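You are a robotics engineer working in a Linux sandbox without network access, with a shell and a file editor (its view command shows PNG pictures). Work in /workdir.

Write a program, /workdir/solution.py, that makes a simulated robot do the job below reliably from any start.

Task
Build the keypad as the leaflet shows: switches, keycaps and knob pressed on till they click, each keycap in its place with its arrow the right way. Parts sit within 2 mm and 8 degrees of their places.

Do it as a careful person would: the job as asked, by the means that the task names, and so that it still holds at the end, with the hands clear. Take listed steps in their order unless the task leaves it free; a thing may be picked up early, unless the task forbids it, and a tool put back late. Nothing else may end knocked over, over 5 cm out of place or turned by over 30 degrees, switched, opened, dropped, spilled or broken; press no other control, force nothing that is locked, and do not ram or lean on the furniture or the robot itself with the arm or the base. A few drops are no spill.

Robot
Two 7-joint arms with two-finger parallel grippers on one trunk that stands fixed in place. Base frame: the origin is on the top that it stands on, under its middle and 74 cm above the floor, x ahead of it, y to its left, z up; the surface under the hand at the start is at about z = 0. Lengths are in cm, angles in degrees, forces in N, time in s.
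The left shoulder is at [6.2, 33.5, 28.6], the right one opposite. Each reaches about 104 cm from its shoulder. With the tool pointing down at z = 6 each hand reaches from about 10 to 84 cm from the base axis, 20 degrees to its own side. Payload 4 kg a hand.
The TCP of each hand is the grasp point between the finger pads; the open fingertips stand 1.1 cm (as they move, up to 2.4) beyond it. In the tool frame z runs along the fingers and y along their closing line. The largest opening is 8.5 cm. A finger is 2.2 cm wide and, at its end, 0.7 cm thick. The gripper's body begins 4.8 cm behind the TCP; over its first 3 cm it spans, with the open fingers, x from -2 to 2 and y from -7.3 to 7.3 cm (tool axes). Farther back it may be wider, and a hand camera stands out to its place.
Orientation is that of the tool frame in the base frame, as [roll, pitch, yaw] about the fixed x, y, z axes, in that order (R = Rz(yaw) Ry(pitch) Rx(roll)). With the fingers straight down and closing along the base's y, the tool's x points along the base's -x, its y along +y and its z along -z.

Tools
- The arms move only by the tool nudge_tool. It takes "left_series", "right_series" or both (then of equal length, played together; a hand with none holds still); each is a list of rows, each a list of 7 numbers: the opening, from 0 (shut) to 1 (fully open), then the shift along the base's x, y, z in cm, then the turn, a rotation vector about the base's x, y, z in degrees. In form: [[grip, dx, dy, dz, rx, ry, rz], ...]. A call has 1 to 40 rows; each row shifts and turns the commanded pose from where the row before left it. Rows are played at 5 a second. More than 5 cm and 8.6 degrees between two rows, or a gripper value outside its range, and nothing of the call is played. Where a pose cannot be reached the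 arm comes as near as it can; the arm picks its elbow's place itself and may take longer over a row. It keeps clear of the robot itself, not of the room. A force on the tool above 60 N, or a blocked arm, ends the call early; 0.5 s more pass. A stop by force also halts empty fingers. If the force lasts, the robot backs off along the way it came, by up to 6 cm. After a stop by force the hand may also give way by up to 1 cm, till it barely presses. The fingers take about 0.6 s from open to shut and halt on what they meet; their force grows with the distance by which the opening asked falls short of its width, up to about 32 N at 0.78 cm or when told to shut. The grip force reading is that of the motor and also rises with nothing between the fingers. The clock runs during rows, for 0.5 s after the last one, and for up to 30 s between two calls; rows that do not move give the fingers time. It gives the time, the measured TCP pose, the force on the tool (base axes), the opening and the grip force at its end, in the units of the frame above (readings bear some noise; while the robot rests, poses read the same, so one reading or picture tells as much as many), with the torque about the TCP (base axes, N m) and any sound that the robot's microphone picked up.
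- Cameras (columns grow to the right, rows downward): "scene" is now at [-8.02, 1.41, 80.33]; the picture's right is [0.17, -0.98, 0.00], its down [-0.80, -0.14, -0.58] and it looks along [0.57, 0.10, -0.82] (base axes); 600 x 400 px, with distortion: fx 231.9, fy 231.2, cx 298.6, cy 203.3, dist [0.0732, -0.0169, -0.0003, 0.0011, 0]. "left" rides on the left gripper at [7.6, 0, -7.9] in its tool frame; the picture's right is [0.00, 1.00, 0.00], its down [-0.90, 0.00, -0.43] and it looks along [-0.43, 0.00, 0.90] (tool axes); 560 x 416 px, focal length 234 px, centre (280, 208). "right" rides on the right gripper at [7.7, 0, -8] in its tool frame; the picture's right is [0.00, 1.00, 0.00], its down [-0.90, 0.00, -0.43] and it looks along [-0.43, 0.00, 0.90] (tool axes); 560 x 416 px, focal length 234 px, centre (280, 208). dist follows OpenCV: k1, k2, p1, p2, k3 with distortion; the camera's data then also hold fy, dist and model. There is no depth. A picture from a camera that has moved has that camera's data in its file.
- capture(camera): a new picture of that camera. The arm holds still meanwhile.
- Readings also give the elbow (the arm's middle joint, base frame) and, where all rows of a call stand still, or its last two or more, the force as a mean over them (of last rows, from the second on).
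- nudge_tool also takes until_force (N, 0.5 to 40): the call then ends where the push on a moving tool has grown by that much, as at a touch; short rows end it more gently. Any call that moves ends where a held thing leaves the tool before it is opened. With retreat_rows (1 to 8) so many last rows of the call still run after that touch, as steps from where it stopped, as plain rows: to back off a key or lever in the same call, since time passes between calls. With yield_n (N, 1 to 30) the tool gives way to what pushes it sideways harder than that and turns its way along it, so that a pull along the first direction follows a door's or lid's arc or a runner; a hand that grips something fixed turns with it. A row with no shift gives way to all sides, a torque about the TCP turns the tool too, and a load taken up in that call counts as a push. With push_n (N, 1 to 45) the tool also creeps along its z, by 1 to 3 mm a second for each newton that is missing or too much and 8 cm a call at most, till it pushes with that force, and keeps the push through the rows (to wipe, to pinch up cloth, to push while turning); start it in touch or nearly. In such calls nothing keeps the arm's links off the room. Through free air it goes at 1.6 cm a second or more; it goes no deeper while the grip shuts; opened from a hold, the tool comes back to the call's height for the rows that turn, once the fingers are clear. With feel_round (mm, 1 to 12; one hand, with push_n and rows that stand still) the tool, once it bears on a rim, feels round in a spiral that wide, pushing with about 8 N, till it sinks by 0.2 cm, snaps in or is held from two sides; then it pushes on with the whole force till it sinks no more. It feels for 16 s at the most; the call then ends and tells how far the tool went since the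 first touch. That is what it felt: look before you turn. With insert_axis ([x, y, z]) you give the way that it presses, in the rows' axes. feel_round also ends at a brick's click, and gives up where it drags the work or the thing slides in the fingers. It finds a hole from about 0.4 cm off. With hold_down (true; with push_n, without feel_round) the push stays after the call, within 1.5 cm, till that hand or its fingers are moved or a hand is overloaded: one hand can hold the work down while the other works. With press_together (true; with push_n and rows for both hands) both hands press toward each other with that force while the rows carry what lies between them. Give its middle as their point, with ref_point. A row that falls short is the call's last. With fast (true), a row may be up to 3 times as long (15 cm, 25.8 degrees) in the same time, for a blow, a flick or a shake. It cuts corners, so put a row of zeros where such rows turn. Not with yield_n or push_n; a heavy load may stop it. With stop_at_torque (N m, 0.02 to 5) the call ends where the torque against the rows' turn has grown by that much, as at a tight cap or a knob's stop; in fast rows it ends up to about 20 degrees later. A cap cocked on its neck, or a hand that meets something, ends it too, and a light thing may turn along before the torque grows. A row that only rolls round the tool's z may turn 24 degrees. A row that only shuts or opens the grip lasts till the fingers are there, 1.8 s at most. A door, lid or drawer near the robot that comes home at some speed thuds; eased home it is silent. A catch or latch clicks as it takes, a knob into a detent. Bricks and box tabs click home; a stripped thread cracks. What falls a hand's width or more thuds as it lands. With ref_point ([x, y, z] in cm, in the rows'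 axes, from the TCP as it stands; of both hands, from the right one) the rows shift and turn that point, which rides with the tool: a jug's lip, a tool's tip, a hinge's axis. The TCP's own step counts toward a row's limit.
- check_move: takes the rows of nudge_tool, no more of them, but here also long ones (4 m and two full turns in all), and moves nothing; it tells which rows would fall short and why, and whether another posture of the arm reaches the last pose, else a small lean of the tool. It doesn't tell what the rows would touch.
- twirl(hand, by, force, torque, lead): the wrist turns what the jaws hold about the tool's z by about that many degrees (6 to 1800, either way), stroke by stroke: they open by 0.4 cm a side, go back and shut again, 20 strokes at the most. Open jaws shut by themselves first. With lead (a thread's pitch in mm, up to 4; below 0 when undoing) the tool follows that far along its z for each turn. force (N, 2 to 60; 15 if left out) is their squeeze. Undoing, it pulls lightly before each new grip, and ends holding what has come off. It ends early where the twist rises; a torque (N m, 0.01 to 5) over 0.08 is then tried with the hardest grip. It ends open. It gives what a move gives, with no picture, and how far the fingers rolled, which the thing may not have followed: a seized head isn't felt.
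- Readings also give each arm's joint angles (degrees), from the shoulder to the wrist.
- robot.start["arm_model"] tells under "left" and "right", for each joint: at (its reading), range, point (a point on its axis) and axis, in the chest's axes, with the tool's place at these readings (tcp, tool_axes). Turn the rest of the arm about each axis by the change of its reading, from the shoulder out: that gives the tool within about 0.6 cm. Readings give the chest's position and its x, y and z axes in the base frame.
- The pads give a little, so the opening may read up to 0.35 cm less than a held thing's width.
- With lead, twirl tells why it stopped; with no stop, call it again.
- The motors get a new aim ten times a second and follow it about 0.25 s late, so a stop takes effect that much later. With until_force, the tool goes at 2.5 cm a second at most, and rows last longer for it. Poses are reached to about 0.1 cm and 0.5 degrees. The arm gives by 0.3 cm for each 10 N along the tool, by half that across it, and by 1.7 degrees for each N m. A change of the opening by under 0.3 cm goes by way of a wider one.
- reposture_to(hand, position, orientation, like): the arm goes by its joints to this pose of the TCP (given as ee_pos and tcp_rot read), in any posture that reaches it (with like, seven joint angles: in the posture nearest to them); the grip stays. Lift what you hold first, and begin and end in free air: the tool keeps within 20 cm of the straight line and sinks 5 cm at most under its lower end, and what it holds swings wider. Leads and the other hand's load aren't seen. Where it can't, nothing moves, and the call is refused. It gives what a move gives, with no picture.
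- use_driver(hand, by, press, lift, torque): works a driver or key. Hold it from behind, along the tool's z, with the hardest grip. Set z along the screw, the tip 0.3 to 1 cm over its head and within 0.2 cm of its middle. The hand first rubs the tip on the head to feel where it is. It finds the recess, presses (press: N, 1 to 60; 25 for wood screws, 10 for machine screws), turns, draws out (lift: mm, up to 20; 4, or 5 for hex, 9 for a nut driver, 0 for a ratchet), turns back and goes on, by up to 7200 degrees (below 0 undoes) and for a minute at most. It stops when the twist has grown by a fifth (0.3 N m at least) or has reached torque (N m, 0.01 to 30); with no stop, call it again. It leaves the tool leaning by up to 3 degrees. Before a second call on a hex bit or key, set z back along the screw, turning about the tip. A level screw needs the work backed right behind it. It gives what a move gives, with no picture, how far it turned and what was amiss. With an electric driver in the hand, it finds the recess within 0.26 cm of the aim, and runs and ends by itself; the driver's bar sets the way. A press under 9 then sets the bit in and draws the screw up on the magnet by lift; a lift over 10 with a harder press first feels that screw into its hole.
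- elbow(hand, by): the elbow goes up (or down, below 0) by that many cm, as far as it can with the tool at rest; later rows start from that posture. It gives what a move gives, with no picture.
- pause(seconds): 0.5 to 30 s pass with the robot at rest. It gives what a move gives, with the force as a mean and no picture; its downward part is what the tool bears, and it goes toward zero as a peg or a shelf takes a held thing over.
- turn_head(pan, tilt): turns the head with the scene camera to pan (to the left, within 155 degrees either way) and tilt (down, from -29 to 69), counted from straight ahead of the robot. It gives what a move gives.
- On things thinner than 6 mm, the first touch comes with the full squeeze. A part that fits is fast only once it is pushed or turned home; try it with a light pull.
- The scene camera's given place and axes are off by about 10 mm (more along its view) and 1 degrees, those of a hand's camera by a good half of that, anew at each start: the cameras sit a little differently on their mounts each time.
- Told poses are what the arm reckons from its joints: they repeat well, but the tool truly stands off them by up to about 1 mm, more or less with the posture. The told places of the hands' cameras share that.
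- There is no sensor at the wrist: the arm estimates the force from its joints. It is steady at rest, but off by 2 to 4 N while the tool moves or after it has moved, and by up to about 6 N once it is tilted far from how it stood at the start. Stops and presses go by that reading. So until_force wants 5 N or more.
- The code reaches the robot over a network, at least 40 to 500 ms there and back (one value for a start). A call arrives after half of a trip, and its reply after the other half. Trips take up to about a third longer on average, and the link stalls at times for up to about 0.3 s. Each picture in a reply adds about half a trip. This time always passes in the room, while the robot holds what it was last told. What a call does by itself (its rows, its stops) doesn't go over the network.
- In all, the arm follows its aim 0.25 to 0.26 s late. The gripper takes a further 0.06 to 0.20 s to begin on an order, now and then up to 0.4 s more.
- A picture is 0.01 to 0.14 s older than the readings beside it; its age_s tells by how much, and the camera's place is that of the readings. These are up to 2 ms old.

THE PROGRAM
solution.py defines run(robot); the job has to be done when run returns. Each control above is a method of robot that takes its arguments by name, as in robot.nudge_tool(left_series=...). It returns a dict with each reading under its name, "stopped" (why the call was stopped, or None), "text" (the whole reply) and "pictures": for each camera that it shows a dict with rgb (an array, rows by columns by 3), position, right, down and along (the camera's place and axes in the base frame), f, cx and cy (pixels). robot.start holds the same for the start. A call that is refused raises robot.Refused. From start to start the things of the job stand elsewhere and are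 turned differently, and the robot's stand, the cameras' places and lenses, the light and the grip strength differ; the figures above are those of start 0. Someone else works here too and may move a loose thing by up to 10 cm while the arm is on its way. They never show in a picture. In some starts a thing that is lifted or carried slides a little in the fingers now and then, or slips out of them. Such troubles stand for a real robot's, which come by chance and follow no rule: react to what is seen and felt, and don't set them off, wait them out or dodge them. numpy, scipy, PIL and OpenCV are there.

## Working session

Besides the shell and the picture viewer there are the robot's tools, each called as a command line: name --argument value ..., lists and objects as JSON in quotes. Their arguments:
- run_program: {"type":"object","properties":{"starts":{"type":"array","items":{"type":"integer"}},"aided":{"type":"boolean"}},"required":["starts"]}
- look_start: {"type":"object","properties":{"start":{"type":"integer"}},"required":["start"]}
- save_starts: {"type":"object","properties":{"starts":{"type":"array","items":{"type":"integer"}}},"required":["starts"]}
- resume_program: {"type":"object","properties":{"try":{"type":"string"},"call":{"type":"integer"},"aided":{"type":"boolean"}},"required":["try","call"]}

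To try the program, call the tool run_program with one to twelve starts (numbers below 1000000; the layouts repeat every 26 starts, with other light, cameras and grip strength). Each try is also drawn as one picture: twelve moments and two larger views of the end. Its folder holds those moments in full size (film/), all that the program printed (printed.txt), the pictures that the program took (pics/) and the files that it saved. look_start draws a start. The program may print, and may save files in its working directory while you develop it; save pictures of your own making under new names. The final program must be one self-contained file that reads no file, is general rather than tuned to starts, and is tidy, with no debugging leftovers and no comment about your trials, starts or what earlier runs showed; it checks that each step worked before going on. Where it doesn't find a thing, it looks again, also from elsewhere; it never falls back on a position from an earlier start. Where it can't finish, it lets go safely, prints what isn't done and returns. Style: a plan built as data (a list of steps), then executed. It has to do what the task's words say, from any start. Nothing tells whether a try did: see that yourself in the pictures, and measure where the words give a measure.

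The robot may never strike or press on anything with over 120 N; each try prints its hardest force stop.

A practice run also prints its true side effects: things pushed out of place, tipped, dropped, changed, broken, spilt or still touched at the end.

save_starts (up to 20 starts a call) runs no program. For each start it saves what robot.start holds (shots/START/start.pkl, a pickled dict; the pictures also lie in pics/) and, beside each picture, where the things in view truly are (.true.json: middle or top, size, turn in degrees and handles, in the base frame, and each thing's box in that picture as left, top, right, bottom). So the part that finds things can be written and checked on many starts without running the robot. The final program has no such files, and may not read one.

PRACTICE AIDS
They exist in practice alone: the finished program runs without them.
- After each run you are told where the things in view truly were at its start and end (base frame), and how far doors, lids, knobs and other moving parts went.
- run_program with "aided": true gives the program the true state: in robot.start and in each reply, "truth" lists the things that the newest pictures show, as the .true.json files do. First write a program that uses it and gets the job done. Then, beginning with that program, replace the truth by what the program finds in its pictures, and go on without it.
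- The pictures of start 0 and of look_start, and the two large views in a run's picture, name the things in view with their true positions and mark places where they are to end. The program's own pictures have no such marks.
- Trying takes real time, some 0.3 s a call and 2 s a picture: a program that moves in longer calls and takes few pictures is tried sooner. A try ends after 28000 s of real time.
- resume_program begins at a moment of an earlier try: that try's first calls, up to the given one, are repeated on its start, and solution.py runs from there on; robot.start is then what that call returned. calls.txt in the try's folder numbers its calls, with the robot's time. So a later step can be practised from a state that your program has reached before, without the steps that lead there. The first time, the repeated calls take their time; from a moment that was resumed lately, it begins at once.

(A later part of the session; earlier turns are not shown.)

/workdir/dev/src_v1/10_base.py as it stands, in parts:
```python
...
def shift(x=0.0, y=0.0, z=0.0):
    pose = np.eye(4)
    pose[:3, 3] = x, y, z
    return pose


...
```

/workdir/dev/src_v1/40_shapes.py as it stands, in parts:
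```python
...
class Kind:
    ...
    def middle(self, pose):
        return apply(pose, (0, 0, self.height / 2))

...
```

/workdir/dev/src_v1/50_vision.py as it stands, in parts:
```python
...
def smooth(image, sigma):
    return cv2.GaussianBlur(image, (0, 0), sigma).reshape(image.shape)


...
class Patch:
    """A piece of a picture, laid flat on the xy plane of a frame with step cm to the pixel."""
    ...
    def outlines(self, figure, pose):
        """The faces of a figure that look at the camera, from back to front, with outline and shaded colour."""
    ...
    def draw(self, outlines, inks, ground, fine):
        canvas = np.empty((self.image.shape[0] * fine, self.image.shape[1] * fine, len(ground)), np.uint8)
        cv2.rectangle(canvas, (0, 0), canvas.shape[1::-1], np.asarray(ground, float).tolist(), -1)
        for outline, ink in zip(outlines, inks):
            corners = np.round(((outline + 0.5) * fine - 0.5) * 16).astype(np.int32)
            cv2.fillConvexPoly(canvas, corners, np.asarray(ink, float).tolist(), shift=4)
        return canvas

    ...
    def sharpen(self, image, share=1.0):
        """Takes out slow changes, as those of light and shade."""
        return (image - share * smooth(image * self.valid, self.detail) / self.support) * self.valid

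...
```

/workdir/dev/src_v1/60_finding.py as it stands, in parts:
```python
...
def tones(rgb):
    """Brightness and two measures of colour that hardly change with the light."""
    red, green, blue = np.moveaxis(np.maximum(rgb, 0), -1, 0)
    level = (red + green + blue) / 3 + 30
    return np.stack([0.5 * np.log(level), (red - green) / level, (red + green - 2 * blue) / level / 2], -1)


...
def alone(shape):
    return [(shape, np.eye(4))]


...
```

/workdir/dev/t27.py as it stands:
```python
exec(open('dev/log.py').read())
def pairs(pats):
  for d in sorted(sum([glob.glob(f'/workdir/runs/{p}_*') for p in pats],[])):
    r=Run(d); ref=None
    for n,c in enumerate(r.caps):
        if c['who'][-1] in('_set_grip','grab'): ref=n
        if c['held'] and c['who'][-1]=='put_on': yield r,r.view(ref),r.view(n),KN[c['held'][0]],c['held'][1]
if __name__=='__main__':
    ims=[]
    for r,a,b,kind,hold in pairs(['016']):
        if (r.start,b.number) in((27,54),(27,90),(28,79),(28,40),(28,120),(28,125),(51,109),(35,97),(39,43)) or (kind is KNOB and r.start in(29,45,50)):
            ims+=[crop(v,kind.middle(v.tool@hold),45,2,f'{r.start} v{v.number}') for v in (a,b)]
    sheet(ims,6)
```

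View /workdir/dev/g.png

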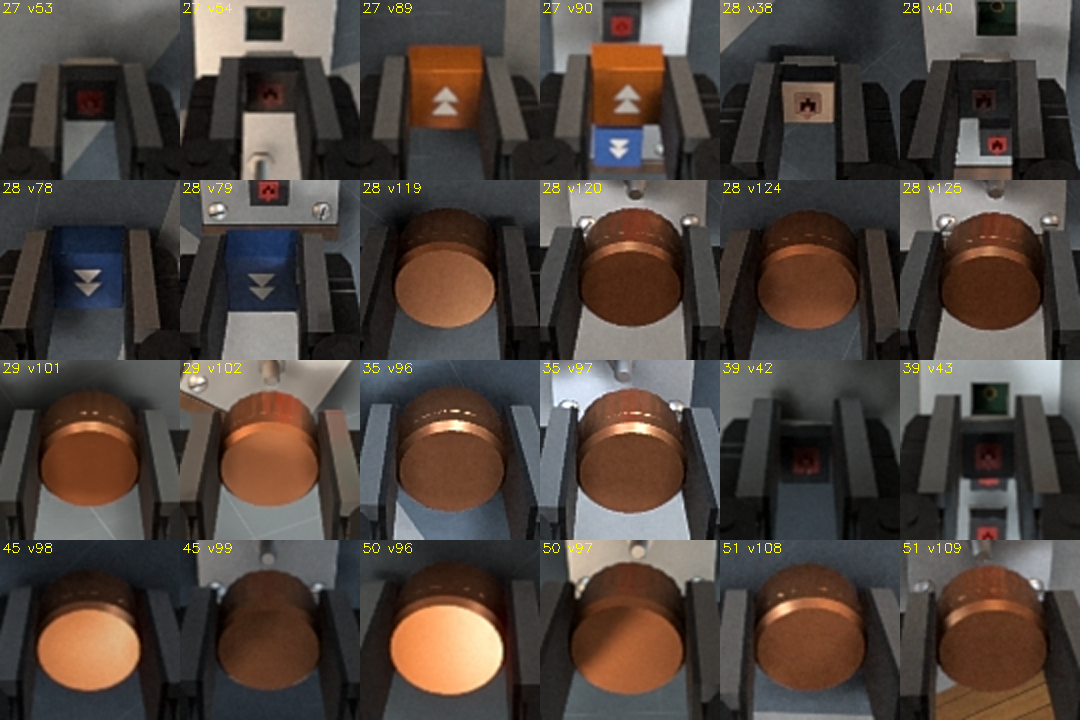

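```bash
cd /workdir && cat > dev/t28.py <<'E'
exec(open('dev/t27.py').read().split('if __name__')[0])
def slide(a,b,pa,pb,kind,w,thr,det):
    P=[Patch(v,p@shift(z=0.8*kind.height),1.6+0.6*kind.width,0.04,detail=det) for v,p in((a,pa),(b,pb))]
    outl=[o for _,o,_ in P[0].outlines(alone(kind.shape),pa)]
    win=(smooth(P[0].draw(outl,[[255]]*len(outl),[0],1),2)>thr)*P[0].valid
    A,B=[p.sharpen(tones(smooth(p.image,1)).astype(np.float32)*np.float32([w,1,1])) for p in P]
    m=20; T=(A*win)[m:-m,m:-m]; W=win[m:-m,m:-m].astype(np.float32)
    sc=cv2.matchTemplate(B,T,cv2.TM_CCORR)/np.sqrt(np.maximum(cv2.matchTemplate((B**2).sum(2),W,cv2.TM_CCORR),1e-6)*(T**2).sum())
    _,best,_,cell=cv2.minMaxLoc(sc)
    return (np.array(cell)-m)*0.04,best
R={}; names=[]
for r,a,b,kind,hold in pairs(sys.argv[1:]):
    pa,pb=a.tool@hold,b.tool@hold; tr=[]
    for v,p in((a,pa),(b,pb)):
        c=[x for x in v.truth if kind.name in x['name'] and 'centre' in x]; m=kind.middle(p)
        tr.append(min([np.subtract(x['centre'],m) for x in c],key=length)@v.tool[:3,:3] if c else np.zeros(3))
    names.append((r.start,b.number,kind.name[:5],(tr[1]-tr[0]).round(2)))
    for cfg in itertools.product((0,0.3,1),(40,200),(5,10)):
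        d,s=slide(a,b,pa,pb,kind,*cfg); R.setdefault(cfg,[]).append([*(hold[:2,:2]@d),s])
for cfg,a in R.items():
    a=np.array(a); print(cfg,'still',(np.abs(a[:,0])<0.05).sum(),'big y',(np.abs(a[:,1])>0.07).sum(),'score',np.quantile(a[:,2],(0,.05,.5)).round(2))
for i,n in enumerate(names):
    a=np.array([R[c][i] for c in R])
    if np.abs(a[:,:2]).max()>0.07: print(*n,(a[:,0]*100).round().astype(int))
E
python dev/t28.py 016
```

```text
(0, 40, 5) still 79 big y 25 score [0.35 0.4  0.79]
(0, 40, 10) still 77 big y 25 score [0.42 0.46 0.86]
(0, 200, 5) still 80 big y 24 score [0.34 0.41 0.83]
(0, 200, 10) still 79 big y 24 score [0.43 0.48 0.89]
(0.3, 40, 5) still 78 big y 25 score [0.33 0.37 0.77]
(0.3, 40, 10) still 76 big y 25 score [0.4  0.44 0.84]
(0.3, 200, 5) still 81 big y 24 score [0.33 0.4  0.82]
(0.3, 200, 10) still 77 big y 24 score [0.41 0.46 0.88]
(1, 40, 5) still 75 big y 22 score [0.25 0.33 0.72]
(1, 40, 10) still 73 big y 21 score [0.25 0.38 0.78]
(1, 200, 5) still 76 big y 25 score [0.27 0.37 0.79]
(1, 200, 10) still 74 big y 21 score [0.28 0.42 0.83]
27 33 switc [-0.04 -0.01  0.03] [-4 -8 -4 -8 -4 -8 -4 -8 -4 -4 -4 -8]
27 54 switc [ 0.07 -0.01  0.01] [28 28 28 28 28 28 28 28 28 28 28 28]
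27 59 switc [ 0.04  0.04 -0.07] [28 24 28 24 28 24 28 28 28 28 28 28]
27 64 switc [0.01 0.08 0.05] [4 4 0 0 4 4 4 4 8 4 8 4]
27 71 switc [ 0.01  0.03 -0.01] [0 4 4 4 4 4 4 4 4 8 4 8]
27 96 purpl [-0.   -0.03  0.02] [23 27 23 27 27 27 23 27 27 27 27 27]
27 102 teal  [ 0.05  0.   -0.01] [0 4 0 0 0 4 0 0 0 0 0 0]
27 108 red k [-0.06 -0.11 -0.04] [-8 -8 -8 -8 -8 -8 -8 -8 -8 -8 -8 -8]
27 114 knob [-0.05  0.07  0.04] [23 23 23 21 23 23 21 21 23 23 21 21]
28 30 switc [ 0.09  0.02 -0.1 ] [ 0  0 -8 -4 -4  0 -8 -4 -4 -4 -4 -4]
28 39 switc [-0.1  -0.01  0.02] [16 20 16 20 16 16 16 20 16 16 12 16]
28 40 switc [-0.03 -0.03  0.01] [20 20 20 20 20 20 20 20 20 20 16 20]
28 41 switc [-0.12 -0.06  0.03] [16 16 16 16 16 16 16 16 16 16 12 16]
28 42 switc [-0.08 -0.04 -0.01] [16 16 16 16 16 16 16 16 16 16 16 16]
28 74 switc [-0.09 -0.06 -0.01] [0 0 0 0 0 4 0 4 8 8 8 8]
28 79 blue  [-0.13 -0.13  0.02] [-12 -12 -12  -8 -12 -12 -12  -8 -12 -12 -12 -12]
28 90 green [-0.1  -0.03 -0.04] [0 0 0 0 0 0 0 0 0 0 0 0]
28 96 orang [ 0.01 -0.02 -0.02] [-4  0  0  0 -4  0  0  0 -4 -4 -4  0]
28 102 purpl [ 0.09 -0.04 -0.07] [4 4 4 4 4 4 4 4 0 4 4 4]
28 108 teal  [ 0.03  0.01 -0.05] [4 4 4 4 4 4 4 4 4 4 4 4]
28 120 knob [ 0.04 -0.07  0.01] [0 0 0 0 0 0 0 0 0 0 0 0]
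28 125 knob [ 0.04 -0.04 -0.  ] [ -8  -8 -12 -12 -10  -8 -12 -12 -10 -10 -12 -10]
28 130 knob [ 0.08 -0.05  0.08] [-4 -4 -8 -8 -4 -4 -4 -8  0  0 -4 -4]
29 23 switc [ 0.08 -0.13 -0.02] [ 4  4  4  4  8  4  8  4 12  8 12  8]
29 33 switc [ 0.04 -0.07  0.08] [8 4 8 4 8 4 8 4 8 8 8 8]
29 49 switc [ 0.03  0.03 -0.04] [4 4 4 4 4 4 4 4 8 8 8 8]
29 54 blue  [ 0.03 -0.04  0.03] [4 8 4 4 4 8 4 4 8 8 8 8]
29 80 purpl [ 0.03 -0.06 -0.01] [8 8 8 8 8 8 8 8 8 8 8 8]
35 47 switc [-0.08  0.02  0.02] [-8 -8 -8 -8 -8 -8 -4 -8  0 -4  0 -4]
35 61 blue  [0.01 0.06 0.03] [-16 -16 -16 -16 -16 -16 -16 -16 -16 -16 -16 -16]
35 67 green [-0.07  0.17 -0.03] [-8 -8 -8 -8 -8 -8 -8 -8 -8 -8 -8 -8]
35 73 orang [-0.16  0.15 -0.02] [-8 -8 -8 -8 -8 -8 -8 -8 -8 -8 -8 -8]
35 85 teal  [ 0.09 -0.15  0.03] [8 8 8 8 8 8 8 8 8 8 8 8]
39 23 switc [-0.04  0.02 -0.05] [-16 -16 -16 -16 -12 -12 -12 -12  -4  -4  -4  -4]
39 28 switc [0.01 0.1  0.  ] [4 4 4 4 4 4 4 8 8 8 8 8]
39 33 switc [-0.08 -0.15 -0.06] [4 4 4 4 8 8 4 8 8 8 8 8]
39 38 switc [-0.03  0.01 -0.08] [-19 -19 -19 -19 -15 -19 -19 -19 -15 -15 -15 -15]
39 43 switc [ 0.04 -0.03  0.03] [19 19 12 15 15 19 12 12 12 12 12 12]
39 44 switc [0.06 0.08 0.04] [15 19 12 12 15 15 12 12 12 12 12 12]
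45 23 switc [-0.01 -0.03 -0.02] [-8 -8 -8 -8 -8 -8 -8 -8 -4 -4 -4 -4]
45 33 switc [ 0.06 -0.15 -0.03] [ 8  8  8 12  8  8  8  8  8  8  4  8]
45 43 switc [ 0.06  0.02 -0.04] [-4  0  0  0  4  0  4  4 12  8  8  8]
45 99 knob [-0.12  0.01  0.01] [8 8 0 0 8 8 0 0 4 4 0 0]
50 23 switc [ 0.01 -0.03 -0.04] [-12 -12 -12 -12 -12 -12 -12 -12  -8  -8  -8 -12]
50 38 switc [ 0.05  0.03 -0.04] [ 0  0  0  0  4  0  4  0 16 12 16 12]
50 43 switc [-0.13 -0.01 -0.08] [-12 -12 -12 -12 -12 -12  -8 -12  -8  -8  -8  -8]
50 53 blue  [0.04 0.17 0.01] [4 8 4 8 4 8 4 8 4 8 4 4]
50 55 blue  [ 0.05  0.07 -0.  ] [8 8 8 8 8 8 8 8 8 8 8 8]
50 63 green [-0.06 -0.01  0.01] [8 8 8 8 8 8 8 8 8 8 8 8]
50 97 knob [ 0.05 -0.02  0.01] [8 8 0 0 8 8 0 0 4 4 0 0]
51 33 switc [ 0.02 -0.   -0.07] [0 4 0 4 4 4 0 4 4 8 4 4]
51 58 switc [ 0.09 -0.04 -0.04] [16 16 20 20 16 16 20 20 20 20 20 20]
51 63 switc [-0.11 -0.04 -0.07] [8 8 4 8 4 8 4 8 4 4 4 4]
51 68 switc [-0.02  0.01 -0.02] [ 8  8 12 12 12 12 12 12 16 12 12 12]
51 73 blue  [-0.    0.07  0.02] [-12 -12 -12 -12 -12 -12 -12 -12 -12 -12 -12 -12]
51 85 orang [ 0.09  0.03 -0.07] [-16 -16 -16 -16 -16 -16 -16 -16 -16 -16 -16 -16]
51 91 purpl [ 0.11  0.02 -0.07] [-12 -16 -16 -12 -12 -16 -12 -12 -12 -12 -12 -12]
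51 109 knob [ 0.    0.1  -0.07] [-4 -4 -4 -4 -4 -4 -4 -4 -4 -4 -8 -8]
51 114 knob [-0.05 -0.04 -0.  ] [3 3 3 3 3 3 3 3 9 9 0 3]
51 119 knob [-0.05 -0.07  0.03] [ 7  7  7  7  7  7  7  7 12  7  7 10]
```

```bash
cd /workdir && ls && wc -l src/*.py && cat src/10_base.py src/20_arm.py
```

```text
__pycache__
dev
pics
runs
shots
solution.py
src
start0
  115 src/10_base.py
  146 src/20_arm.py
  149 src/30_body.py
  122 src/40_shapes.py
  196 src/50_vision.py
  197 src/60_finding.py
  274 src/70_scout.py
  151 src/80_grasps.py
  192 src/85_build.py
   46 src/90_plan.py
 1588 total
"""Builds the keypad: six switches, six keycaps and the knob, in the leaflet's order.

Lengths are in cm and angles in degrees; poses are 4x4 matrices in the base frame.
"""
import itertools
from contextlib import suppress
from dataclasses import dataclass

import cv2
import numpy as np
from scipy import ndimage
from scipy.optimize import least_squares
from scipy.spatial import ConvexHull
from scipy.spatial.transform import Rotation

HANDS = ("left", "right")
UP = np.array([0.0, 0.0, 1.0])


class Setback(Exception):
    """An action did not work out; the step may be tried again."""


# ---------------------------------------------------------------- geometry

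def shift(x=0.0, y=0.0, z=0.0):
    pose = np.eye(4)
    pose[:3, 3] = x, y, z
    return pose


def turn(axis, angle):
    i, j = {"x": (1, 2), "y": (2, 0), "z": (0, 1)}[axis]
    pose = np.eye(4)
    pose[i, i] = pose[j, j] = np.cos(np.radians(angle))
    pose[j, i] = np.sin(np.radians(angle))
    pose[i, j] = -pose[j, i]
    return pose


def twist(values):
    """The pose given by a shift and a rotation vector."""
    pose = shift(*values[:3])
    pose[:3, :3] = cv2.Rodrigues(np.radians(np.asarray(values[3:6], float)))[0]
    return pose


def flat(x, y, yaw, z=0.0):
    return shift(x, y, z) @ turn("z", yaw)


def inverse(pose):
    return np.linalg.inv(pose)


def apply(pose, points):
    return np.asarray(points, float) @ pose[:3, :3].T + pose[:3, 3]


def length(vectors):
    return np.linalg.norm(vectors, axis=-1)


def unit(vectors):
    return vectors / (length(vectors)[..., None] + 1e-12)


def yaw_of(pose):
    return np.degrees(np.arctan2(pose[1, 0], pose[0, 0]))


def tilt_of(pose):
    return np.degrees(np.arccos(np.clip(pose[2, 2], -1, 1)))


def difference(start, goal):
    """Shift and rotation vector, in base axes, that lead from one pose to another."""
    spin = Rotation.from_matrix(goal[:3, :3] @ start[:3, :3].T).as_rotvec(degrees=True)
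    return goal[:3, 3] - start[:3, 3], spin


def lattice(*axes):
    return np.array(list(itertools.product(*axes)), float)


@dataclass
class Box:
    pose: np.ndarray
    half: tuple
    margin: float = 0.0

    def distance(self, points):
        excess = np.abs(apply(inverse(self.pose), points)) - self.half
        return length(np.maximum(excess, 0)) + np.minimum(excess.max(-1), 0) - self.margin

    def corners(self):
        return apply(self.pose, lattice((-1, 1), (-1, 1), (-1, 1)) * self.half)


class Surroundings:
    """The room beyond an outline, up to the height of what may stand there."""

    def __init__(self, outline):
        self.sides = ConvexHull(outline).equations

    def distance(self, points):
        beyond = (points[..., :2] @ self.sides[:, :2].T + self.sides[:, 2]).max(-1)
        return np.maximum(7 - beyond, points[..., 2] - 25)


def block(pose, size, margin=0.0):
    """A box that stands on the origin of pose."""
    return Box(pose @ shift(z=size[2] / 2), np.array(size) / 2, margin)


# ---------------------------------------------------------------- the arms

FINGERS_DOWN = turn("y", 180)
CAMERA_MOUNT = shift(7.69, 0, -8.04) @ turn("y", -25.47) @ turn("z", 90)
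FULL_OPENING = 8.5
PARKED = np.array([-25.0, -12.0, 0.0, 62.0, 0.0, 105.0, 0.0])
MAST = [block(shift(1.8) @ turn("y", -15) @ shift(z=-2), (8.5, 8.5, 80)), Box(shift(-10, 0, 82), (9, 9, 9))]
JOINT_WEIGHTS = np.array([1.0, 1.0, 0.8, 0.8, 0.6, 0.6, 0.4])


def tip_reach(opening):
    """How far the fingertips stand beyond the TCP."""
    return float(np.interp(opening, [0, 2, 3, 4.3, 5.1, 7, 8.5], [2.38, 2.38, 2.35, 2.22, 2.08, 1.62, 1.1]))


def finger_balls(opening):
    """Balls (x, y, z, radius) in the tool frame that fill the fingers."""
    tip, gap = tip_reach(opening), opening / 2
    balls = [(x, gap + y, tip - z, 0.15) for x in (-0.95, -0.32, 0.32, 0.95) for y in (0.15, 0.55)
             for z in (0.15, 0.8, 1.5, 2.3, 3.2)]
    balls += [(0, gap + 0.75, tip - 2.2, 0.75), (0, gap + 0.9, tip - 3.4, 0.9), (0, gap + 1.6, tip - 5.0, 1.6)]
    balls = np.array(balls)
    return np.vstack([balls, balls * (1, -1, 1, 1)])


def hand_balls(opening):
    """Balls in the tool frame that fill the gripper's body, the cameras and the wrist."""
    span = 4.3 + 0.12 * opening
    return np.array([
        (0, span, -6.5, 2.2), (0, -span, -6.5, 2.2), (0, 1.8, -6.0, 2.3), (0, -1.8, -6.0, 2.3),
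        (0, 3.8, -9.0, 2.5), (0, -3.8, -9.0, 2.5), (0, 0, -10.0, 4.0), (0, 0, -13.5, 4.3),
        (0, 0, -18, 4.5), (0, 0, -22.5, 4.6), (0, 0, -27, 5.0),
        (8.1, 0, -9.0, 3.0), (4.8, 0, -11, 2.5), (5.5, 2.5, -16, 3.0), (5.5, -2.5, -16, 3.0)])


def finger_hulls(opening):
    """Corners, in the tool frame, of convex bodies round the fingers and their links."""
    tip, gap = tip_reach(opening), opening / 2
    pad = np.vstack([lattice((-1.15, 1.15), (gap, gap + 0.85), [tip + 0.05]),
                     lattice((-1.15, 1.15), (gap, gap + 1.7), [tip - 4.0])])
    links = np.vstack([lattice((-2, 2), (gap - 0.1, gap + 3.0), [tip - 3.8]), lattice((-2, 2), (0, 7.3), [-6.5])])
    palm = lattice((-2, 3.6), (-4, 4), (-5.2, -7))
    return [pad, pad * (1, -1, 1), links, links * (1, -1, 1), palm]


def spin_matrices(axes, angles):
    return Rotation.from_rotvec(axes * angles[:, None], degrees=True).as_matrix()


def zyz_angles(matrices, branch):
    """Angles of Rz Ry Rz; branch is the sign of the middle one."""
    first = np.arctan2(branch * matrices[:, 1, 2], branch * matrices[:, 0, 2])
    middle = branch * np.arccos(np.clip(matrices[:, 2, 2], -1, 1))
    last = np.arctan2(branch * matrices[:, 2, 1], -branch * matrices[:, 2, 0])
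    return np.degrees(np.stack([first, middle, last], 1))


class Chain:
    """Kinematics of one arm, for many postures at a time."""

    def __init__(self, model, chest):
        self.at = np.array(model["at"], float)
        self.points = apply(chest, model["point"])
        self.axes = unit(np.array(model["axis"]) @ chest[:3, :3].T)
        tool = shift(*model["tcp"])
        tool[:3, :3] = Rotation.from_matrix(np.array(model["tool_axes"]).T).as_matrix()
        self.tool = chest @ tool
        self.low, self.high = np.array(model["range"], float).T
        tools, points, axes = self.forward(np.zeros((1, 7)))
        self.signs = np.sign(axes[0].sum(1))
        self.stretched = tools[0, :3, :3]
        self.shoulder = np.r_[points[0, 0, :2], points[0, 1, 2]]
        self.upper, self.fore, self.hand = np.diff(np.r_[points[0, [1, 3, 5], 2], tools[0, 2, 3]])

    def forward(self, postures):
        """Tool poses, and the points and axes of the joints."""
        count = len(postures)
        spin, offset = np.tile(np.eye(3), (count, 1, 1)), np.zeros((count, 3))
        points, axes = np.empty((2, count, 7, 3))
        for i in range(7):
            points[:, i] = spin @ self.points[i] + offset
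            axes[:, i] = spin @ self.axes[i]
            spin = spin @ spin_matrices(self.axes[i], postures[:, i] - self.at[i])
            offset = points[:, i] - spin @ self.points[i]
        moved = np.tile(np.eye(4), (count, 1, 1))
        moved[:, :3, :3], moved[:, :3, 3] = spin, offset
        return moved @ self.tool, points, axes

    def solve(self, goals, seeds, rounds=8):
        """Postures near the seeds for the goals, and which of them get there."""
        postures = np.array(seeds, float)
        for _ in range(rounds):
            tools, points, axes = self.forward(postures)
            spin = Rotation.from_matrix(goals[:, :3, :3] @ tools[:, :3, :3].transpose(0, 2, 1)).as_rotvec()
            error = np.hstack([goals[:, :3, 3] - tools[:, :3, 3], 25 * spin])
            jacobian = np.concatenate([np.cross(axes, tools[:, None, :3, 3] - points), 25 * axes], 2)
            pull = np.linalg.solve(jacobian.transpose(0, 2, 1) @ jacobian + 0.5 * np.eye(6), error[..., None])
            step = np.degrees(jacobian @ pull)[..., 0]
            step /= np.maximum(1, np.abs(step).max(1, keepdims=True) / 20)
            postures = np.clip(postures + step, self.low + 3, self.high - 3)
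        return postures, length(error) < 0.1

    def postures(self, goals, swivels=(0, -25, 25, -50, 50)):
        """All sorts of postures that reach the goals, and the goal that each belongs to."""
        index, swivel, branch = lattice(range(len(goals)), np.radians(swivels), (1, -1)).T
        index = index.astype(int)
        line = goals[index, :3, 3] - self.hand * goals[index, :3, 2] - self.shoulder
        span, line = length(line), unit(line)
        side = unit(np.cross(UP, line))
        out = np.cross(line, side) * np.cos(swivel)[:, None] + side * np.sin(swivel)[:, None]
        rise = np.arccos(np.clip((self.upper ** 2 + span ** 2 - self.fore ** 2) / (2 * self.upper * span), -1, 1))
        bend = np.degrees(np.arccos(np.clip(
            (span ** 2 - self.upper ** 2 - self.fore ** 2) / (2 * self.upper * self.fore), -1, 1)))
        along = line * np.cos(rise)[:, None] + out * np.sin(rise)[:, None]
        hinge = np.cross(out, line)
        upper = np.stack([np.cross(hinge, along), hinge, along], 2)
        fore = spin_matrices(hinge, bend) @ upper
        wrist = fore.transpose(0, 2, 1) @ goals[index, :3, :3] @ self.stretched.T
        lean = np.where(upper[:, 2, 0] <= 0, 1, -1)
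        seeds = np.column_stack([zyz_angles(upper, lean), bend, zyz_angles(wrist, branch)]) * self.signs
        keep = (span < self.upper + self.fore) & np.all((seeds > self.low - 6) & (seeds < self.high + 6), 1)
        if not keep.any():
            return seeds[keep], index[keep]
        postures, reached = self.solve(goals[index[keep]], seeds[keep])
        return postures[reached], index[keep][reached]

    def strain(self, postures):
        """How awkward postures are: near the joints' ends, twisted or stretched out."""
        room = np.minimum(postures - self.low, self.high - postures)
        twisted = (postures[:, 2] / 70) ** 2 + (postures[:, 4] / 130) ** 2 + (postures[:, 0] / 130) ** 4
        straight = np.maximum(0, 1 - postures[:, 3] / 35) * 3 + np.maximum(0, 1 - np.abs(postures[:, 5]) / 15)
        return 3 * (np.maximum(0, 1 - room / 14) ** 2).sum(1) + twisted + straight

    def balls(self, postures, opening, with_fingers=True):
        """Centres and radii of balls that fill the arm: ten on the links, the rest on the hand."""
        tools, points, _ = self.forward(postures)
        share = np.linspace(0.2, 1, 5)[:, None]
        links = [points[:, None, a] * (1 - share) + points[:, None, b] * share for a, b in ((1, 3), (3, 5))]
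        gap, tip = opening / 2, tip_reach(opening)
        fingers = [(0, side * (gap + y), tip - z, r) for side in (-1, 1)
                   for y, z, r in ((0.35, 0.9, 1.3), (0.7, 2.8, 1.3), (1.6, 5, 1.8))]
        hand = np.vstack([hand_balls(opening), fingers, (0, 0, tip, 1.3)]) if with_fingers else hand_balls(opening)
        centres = hand[:, :3] @ tools[:, :3, :3].transpose(0, 2, 1) + tools[:, None, :3, 3]
        return np.concatenate(links + [centres], 1), np.r_[[5.5] * 5, [5.0] * 5, hand[:, 3]]
```

```bash
cd /workdir && cat src/85_build.py src/90_plan.py dev/hook.py dev/build.sh
```

```text
# ---------------------------------------------------------------- handling the parts

PRESS = 0.45   # how far the arm is made to give when it presses: about 9 N
AIMS = [(0, 0), (0, 0), (0.18, 0), (-0.18, 0), (0, 0.15), (0, -0.15), (0.36, 0), (-0.36, 0)]


class Builder:
    """Picks the parts up and presses them on."""

    def __init__(self, robot):
        self.body = Body(robot)
        self.scout = Scout(self.body)
        self.planner = Planner(self.body, self.scout)
        self.hand = self.grasp = None

    def held(self):
        return self.body.pose(self.hand) @ self.grasp.hold

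    def holding(self):
        return self.grasp is not None and self.body.opening(self.hand) > 0.6

    def ease(self, goal):
        """Goes to a pose, but stops at a touch."""
        reply = self.body.move(self.hand, goal, pace=0.5, until_force=9)
        if reply["stopped"] or length(self.body.pose(self.hand)[:3, 3] - goal[:3, 3]) > 0.7:
            raise Setback(reply["stopped"] or "the hand fell short")

    def pick(self, part, x):
        body, scout = self.body, self.scout
        for hand, grasp, posture in itertools.islice(self.planner.choices(part, x), 8):
            tool = part.pose @ inverse(grasp.hold)
            with suppress(Setback):
                body.set_grip(hand, grasp.opening)
                scout.go(hand, posture, tool @ STANDOFF)
                if body.reaches(hand, tool):
                    break
        else:
            raise Setback(f"no hand gets at the {part.kind.name}")
        self.hand = hand
        seen = scout.pinpoint(scout.capture(hand), part.kind, part.pose, 0.8)
        if seen is None:
            raise Setback(f"the {part.kind.name} is no longer as it was")
        tool = seen.pose @ inverse(grasp.hold)
        for back in (2.2, 0.7, 0):
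            self.ease(tool @ shift(z=-back))
        body.set_grip(hand, 0)
        slack = 1.2 if grasp.work == MERE_MOVE else 0.22
        if not -slack < body.opening(hand) - grasp.width < 0.22:
            body.set_grip(hand, grasp.opening)
            raise Setback(f"the fingers did not close on the {part.kind.name}")
        scout.parts.remove(part)
        self.grasp, grasp.hold = grasp, inverse(body.pose(hand)) @ seen.pose
        grasp.hold[1, 3] -= part.kind.middle(grasp.hold)[1]
        body.nudge(hand, 1.5 * UP, pace=0.5)
        body.move(hand, shift(z=1.5) @ tool @ STANDOFF)

    def carry(self, x):
        """Brings the held part over its seat or over a free place; returns the pose that it is to get there."""
        places = self.planner.places(self.hand, self.grasp, x)
        cost, pose, posture = self.planner.delivery(self.hand, self.grasp, places, self.scout.boxes())
        if not np.isfinite(cost):
            raise Setback("the hand does not get there")
        self.scout.go(self.hand, posture, HOVER @ pose @ inverse(self.grasp.hold))
        return pose

    def check_hold(self, view):
        """Makes sure that the part still sits in the fingers as it was taken."""
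        kind, pose = self.grasp.kind, self.held()
        patch = Patch(view, shift(*kind.middle(pose)), 3.6, 0.05, detail=8)
        _, seen = patch.match(alone(kind.shape), [pose], 0.9, 0.65)[0]
        self.slid = (seen - pose)[:3, 3] @ self.body.pose(self.hand)[:3, :3], _
        if length(seen[:3, 3] - pose[:3, 3]) > 0.23:
            raise Setback(f"the {kind.name} has slid in the fingers")

    def feel_down(self, floor, press):
        """Lowers the hand till a click, till the arm gives by press, or down to a height."""
        body, hand = self.body, self.hand
        aim, give = body.pose(hand)[2, 3], 0.0
        body.sounds.clear()
        while give < 0.8 * press and body.pose(hand)[2, 3] > floor and not self.clicked():
            step = min(press - give, 0.35)
            body.nudge(hand, -step * UP, pace=0.15)
            aim -= step
            give = body.pose(hand)[2, 3] - aim

    def clicked(self):
        return [sound for sound in self.body.sounds if sound in ("snap", "pop")][-1:] == ["snap"]

    def let_go(self):
        self.body.set_grip(self.hand, self.grasp.width + RELEASE)
        self.grasp = None
        self.body.nudge(self.hand, 2 * UP, pace=0.5)
        self.body.nudge(self.hand, 3 * UP)

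    def set_down(self, x):
        kind = self.grasp.kind
        pose = self.carry(x)
        for height in (1.0, 0.3):
            self.ease(shift(z=height) @ pose @ inverse(self.grasp.hold))
        self.feel_down(self.body.pose(self.hand)[2, 3] - 0.7, 0.15)
        self.scout.parts.append(Part(kind, self.held()))
        self.scout.focus = kind.middle(pose)
        self.let_go()

    def put_on(self, x):
        """Puts the held part on its seat and lets go.

        A keycap is let go just short of its click: once fast, it would pry its switch loose while it is gripped.
        """
        body, scout, kind = self.body, self.scout, self.grasp.kind
        seat = None
        for aim in AIMS:
            if seat is None:
                seat = inverse(scout.case) @ self.carry(x)
            view = scout.capture(self.hand)
            self.check_hold(view)
            if not scout.follow_case(view, [kind.box(self.held()).corners()]):
                scout.find_case([self.hand])
                seat = None
                continue
            tool = scout.case @ shift(*aim) @ seat @ inverse(self.grasp.hold)
            body.sounds.clear()
            for height in (2.4, kind.snag + 0.75, kind.snag + 0.25):
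                self.ease(shift(z=height) @ tool)
            if kind in KEYCAPS:
                for _ in range(2):
                    body.nudge(self.hand, min(0.0, tool[2, 3] + 0.16 - body.pose(self.hand)[2, 3]) * UP, pace=0.15)
            else:
                self.feel_down(tool[2, 3] - 0.4, PRESS)
            if self.clicked() or -0.3 < body.pose(self.hand)[2, 3] - tool[2, 3] < 0.24:
                self.let_go()
                return
            body.move(self.hand, HOVER @ tool, pace=1)
        raise Setback(f"the {kind.name} does not go on")

    def press_home(self, kind, x, press):
        """Presses on a part with the shut fingertips."""
        body, hand = self.body, self.hand
        body.set_grip(hand, 0)
        tool = body.pose(hand)
        top = apply(self.scout.case, (x, 0, kind.seat + kind.height))
        tool = shift(*top - apply(tool, (-np.clip(10 * tool[2, 0], -1.1, 1.1), 0, tip_reach(0)))) @ tool
        for height in (1.5, 0.6):
            self.ease(shift(z=height) @ tool)
        self.feel_down(tool[2, 3] - 0.5, press)
        body.nudge(hand, 4 * UP, pace=1)
        body.set_grip(hand, kind.width + RELEASE)

    def secure(self, kind, x):
        """Sees to it that the part just let go sits on its seat and has clicked."""
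        scout = self.scout
        scout.seated.append((kind, x))
        for press in (PRESS, 1.5 * PRESS, 2 * PRESS):
            if self.clicked():
                return
            view = scout.capture(self.hand)
            if not (scout.follow_case(view) and scout.pinpoint(view, kind, scout.case @ shift(x, 0, kind.seat), 0.2)):
                break
            with suppress(Setback):
                self.press_home(kind, x, press)
        if not self.clicked():
            scout.seated.pop()
            scout.suspect(kind, kind.middle(scout.case @ shift(x, 0, kind.seat)))
            raise Setback(f"the {kind.name} has not clicked on")

    def mount(self, kind, x):
        """Finds a part and presses it on at x; one that lies badly is first set down somewhere better."""
        for _ in range(5):
            self.pick(self.scout.find(kind, thorough=self.planner.boldness > 0), x)
            if self.grasp.direct:
                self.put_on(x)
                self.secure(kind, x)
                return
            self.set_down(x)
        raise Setback(f"the {kind.name} will not stand")

    def recover(self):
        """Ends with the hand empty and clear of the table."""
        if self.hand is None:
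            return
        body, hand = self.body, self.hand
        with suppress(Setback):
            body.nudge(hand, max(0.0, 9 - body.pose(hand)[2, 3]) * UP, pace=1)
        if self.holding():
            self.grasp.work, self.grasp.rest = MERE_MOVE, self.grasp.kind.lowered(self.held())
            self.set_down(0)
        elif self.grasp:
            self.scout.suspect(self.grasp.kind, self.held()[:3, 3] * (1 - UP) + UP)
            self.grasp = None
        body.set_grip(hand, max(body.grip[hand], 3.5))


# ---------------------------------------------------------------- the plan

@dataclass
class Step:
    name: str
    action: callable
    arguments: tuple = ()
    attempts: int = 8


def make_plan(builder):
    scout, slots = builder.scout, list(enumerate(HOLES[:, 0], 1))
    return [Step("survey the table", scout.survey),
            *(Step(f"calibrate the {hand} camera", scout.calibrate, (hand,)) for hand in HANDS),
            Step("measure the leaflet and the tray", scout.measure),
            *(Step(f"switch into hole {number}", builder.mount, (SWITCH, x)) for number, x in slots),
            *(Step(f"{cap.name} onto switch {number}", builder.mount, (cap, x)) for cap, (number, x) in zip(KEYCAPS, slots)),
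            Step("knob onto the shaft", builder.mount, (KNOB, SHAFT_AT)),
            Step("clear the hands", scout.park)]


def perform(builder, step):
    for attempt in range(step.attempts):
        builder.planner.boldness = 1.5 * attempt
        try:
            if attempt:
                builder.recover()
            step.action(*step.arguments)
            return True
        except Setback as setback:
            print(f"{step.name}: {setback}")
    return False


def run(robot):
    builder = Builder(robot)
    plan = make_plan(builder)
    for index, step in enumerate(plan):
        if not perform(builder, step):
            for action in (builder.recover, builder.scout.park):
                with suppress(Setback):
                    action()
            print("Not done:", "; ".join(step.name for step in plan[index:]))
            return
    print("The keypad is built.")


# ================= dev only
import pickle as _pk, time as _tm, traceback as _tb
np.set_printoptions(precision=2, suppress=True, linewidth=200)
_LOG = open('log.txt', 'w'); _CAPS = []; _B = []
def _log(*a):
    print(f"[{_B[0].body.reading['t']:.0f} c{_N[0]}]" if _B else '', *a, file=_LOG, flush=True)
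_N = [0]; _TRUTH = [[]]
def _wrapm(cls, name, after=None, before=None):
    f = getattr(cls, name)
    def g(self, *a, **k):
        if before: before(self, *a, **k)
        try: r = f(self, *a, **k)
        except Setback as e:
            _log('  !', name, str(e)[:150]); raise
        if after: after(self, r, *a, **k)
        return r
    setattr(cls, name, g)
_wrapm(Builder, '__init__', lambda s, r, *a: _B.append(s))
def _call(s, r, control, **k):
    _N[0] += 1
    if s.reading['t'] > 1500: raise RuntimeError('dev time limit')
    if control == 'capture': _TRUTH[0] = r.get('truth', [])
    if r.get('stopped') or r.get('heard'): _log('   ', control, 'stopped', str(r.get('stopped'))[:140], 'heard', r.get('heard'))
    if control == 'check_move' and 'fall short' in r['text']: _log('   check', r['text'][:400])
_wrapm(Body, 'call', _call)
def _cap(s, v, camera):
    n = len(_CAPS); b = _B[0]
    cv2.imwrite(f'v{n:03d}.png', np.asarray(v.picture['rgb'], np.uint8)[..., ::-1])
    g = b.grasp
    _CAPS.append(dict(camera=camera, picture={k: x for k, x in v.picture.items() if k != 'rgb'}, truth=_TRUTH[0],
                      reading={k: x for k, x in s.body.reading.items() if k not in ('pictures', 'truth')}, mounts=dict(s.mounts),
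                      case=s.case, tray=s.tray, leaflet=s.leaflet, table=s.table, seated=[(k.name, x) for k, x in s.seated], call=_N[0],
                      parts=[(p.kind.name, p.pose, p.score) for p in s.parts], held=g and (g.kind.name, g.hold.copy(), g.work),
                      who=[f.name for f in _tb.extract_stack() if f.name not in ('g', '_cap')][-3:]))
    _pk.dump(_CAPS, open('caps.pkl', 'wb')); v.number = n
_wrapm(Scout, 'capture', _cap)
def _true(kind, p):
    c = [x for x in _TRUTH[0] if kind.name in x['name'] and 'centre' in x]
    if not c: return ''
    x = min(c, key=lambda x: length(np.subtract(x['centre'], p)))
    return f"true-est {np.subtract(x['centre'], p)} yaw {x.get('yaw')} tilt {x.get('tilt')}"
def _pp(p): return f"{p.kind.name[:6]} {p.middle} y{yaw_of(p.pose):.0f} t{tilt_of(p.pose):.0f} s{p.score:.2f} " + _true(p.kind, p.middle)
_wrapm(Scout, 'inspect', lambda s, r, point, kind, th: _log(f' inspect v{len(_CAPS)-1}', point, [_pp(p) for p in r]))
_wrapm(Scout, 'pinpoint', lambda s, r, v, kind, pose, reach: _log(f'  pinpoint v{v.number}', _CAPS[-1]['who'][-1], r and (r.middle - kind.middle(pose)) @ v.pose[:3, :3], _pp(r) if r else 'NONE ' + _true(kind, kind.middle(pose))))
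_wrapm(Scout, 'follow_case', lambda s, r, *a: _log('  case', r, s.case[:3, 3], round(yaw_of(s.case), 2), [(x['centre'], x['yaw']) for x in _TRUTH[0] if 'case' in x['name']]))
for _n in ('survey', 'calibrate', 'measure', 'find_case', 'overlook', 'look_round', 'sweep'):
    _wrapm(Scout, _n, lambda s, r, *a, _n=_n: _log(_n, f'v{len(_CAPS)-1}', s.case[:2, 3], len(s.spots), f'cpu {_tm.process_time():.0f}'))
_wrapm(Builder, 'mount', None, lambda s, kind, x: _log('MOUNT', kind.name, x, f'cpu {_tm.process_time():.0f}'))
_wrapm(Builder, 'pick', lambda s, r, *a: _log('  picked', s.hand, 'work', s.grasp.work, 'tilt', round(180 - tilt_of(s.body.pose(s.hand))), round(180 - tilt_of(s.grasp.hold)), 'op', s.body.opening(s.hand), s.grasp.kind.middle(s.grasp.hold)))
def _rel(s):
    p = inverse(s.scout.case) @ (s.held() if s.grasp else s.body.pose(s.hand) @ shift(z=2.38))
    return f"{p[:3, 3]} y{yaw_of(p):.1f} t{tilt_of(p):.1f} F{s.body.reading[s.hand + '_contact_force']}"
_wrapm(Builder, 'feel_down', lambda s, r, *a: _log('  felt', r, _rel(s), s.body.sounds[-2:]), lambda s, *a: _log('  feel', _rel(s)))
def _hold(s, *a):
    k = s.grasp.kind; m = k.middle(s.held()); c = [x for x in _TRUTH[0] if k.name in x['name'] and 'centre' in x]
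    x = c and min(c, key=lambda x: length(np.subtract(x['centre'], m)))
    if x: _log(f'  hold v{len(_CAPS)-1} true', np.subtract(x['centre'], m) @ s.body.pose(s.hand)[:3, :3], 'tilt', x.get('tilt'))
_wrapm(Builder, 'check_hold', lambda s, *a: _log('  slid', *s.slid), _hold)
_sg = Body.set_grip
def _set_grip(s, hand, opening):
    _sg(s, hand, opening)
    if opening == 0 and s.opening(hand) > 0.6: _B[0].scout.capture(hand)
Body.set_grip = _set_grip
_wrapm(Builder, 'let_go', None, lambda s: _log('  let go', _rel(s)))
_wrapm(Builder, 'recover', None, lambda s: _log('RECOVER', s.holding()))
_run = run
def run(robot):
    t0 = _tm.time()
    try: _run(robot)
    except Exception: print(_tb.format_exc()[-900:])
    print(f"t {_B[0].body.reading['t']:.0f} real {_tm.time() - t0:.0f} pics {len(_CAPS)}")
cd /workdir
cat src/*.py > solution.py
if [ "$1" = dev ]; then cat dev/hook.py $2 >> solution.py; fi
python -m py_compile solution.py && wc -l solution.py
```

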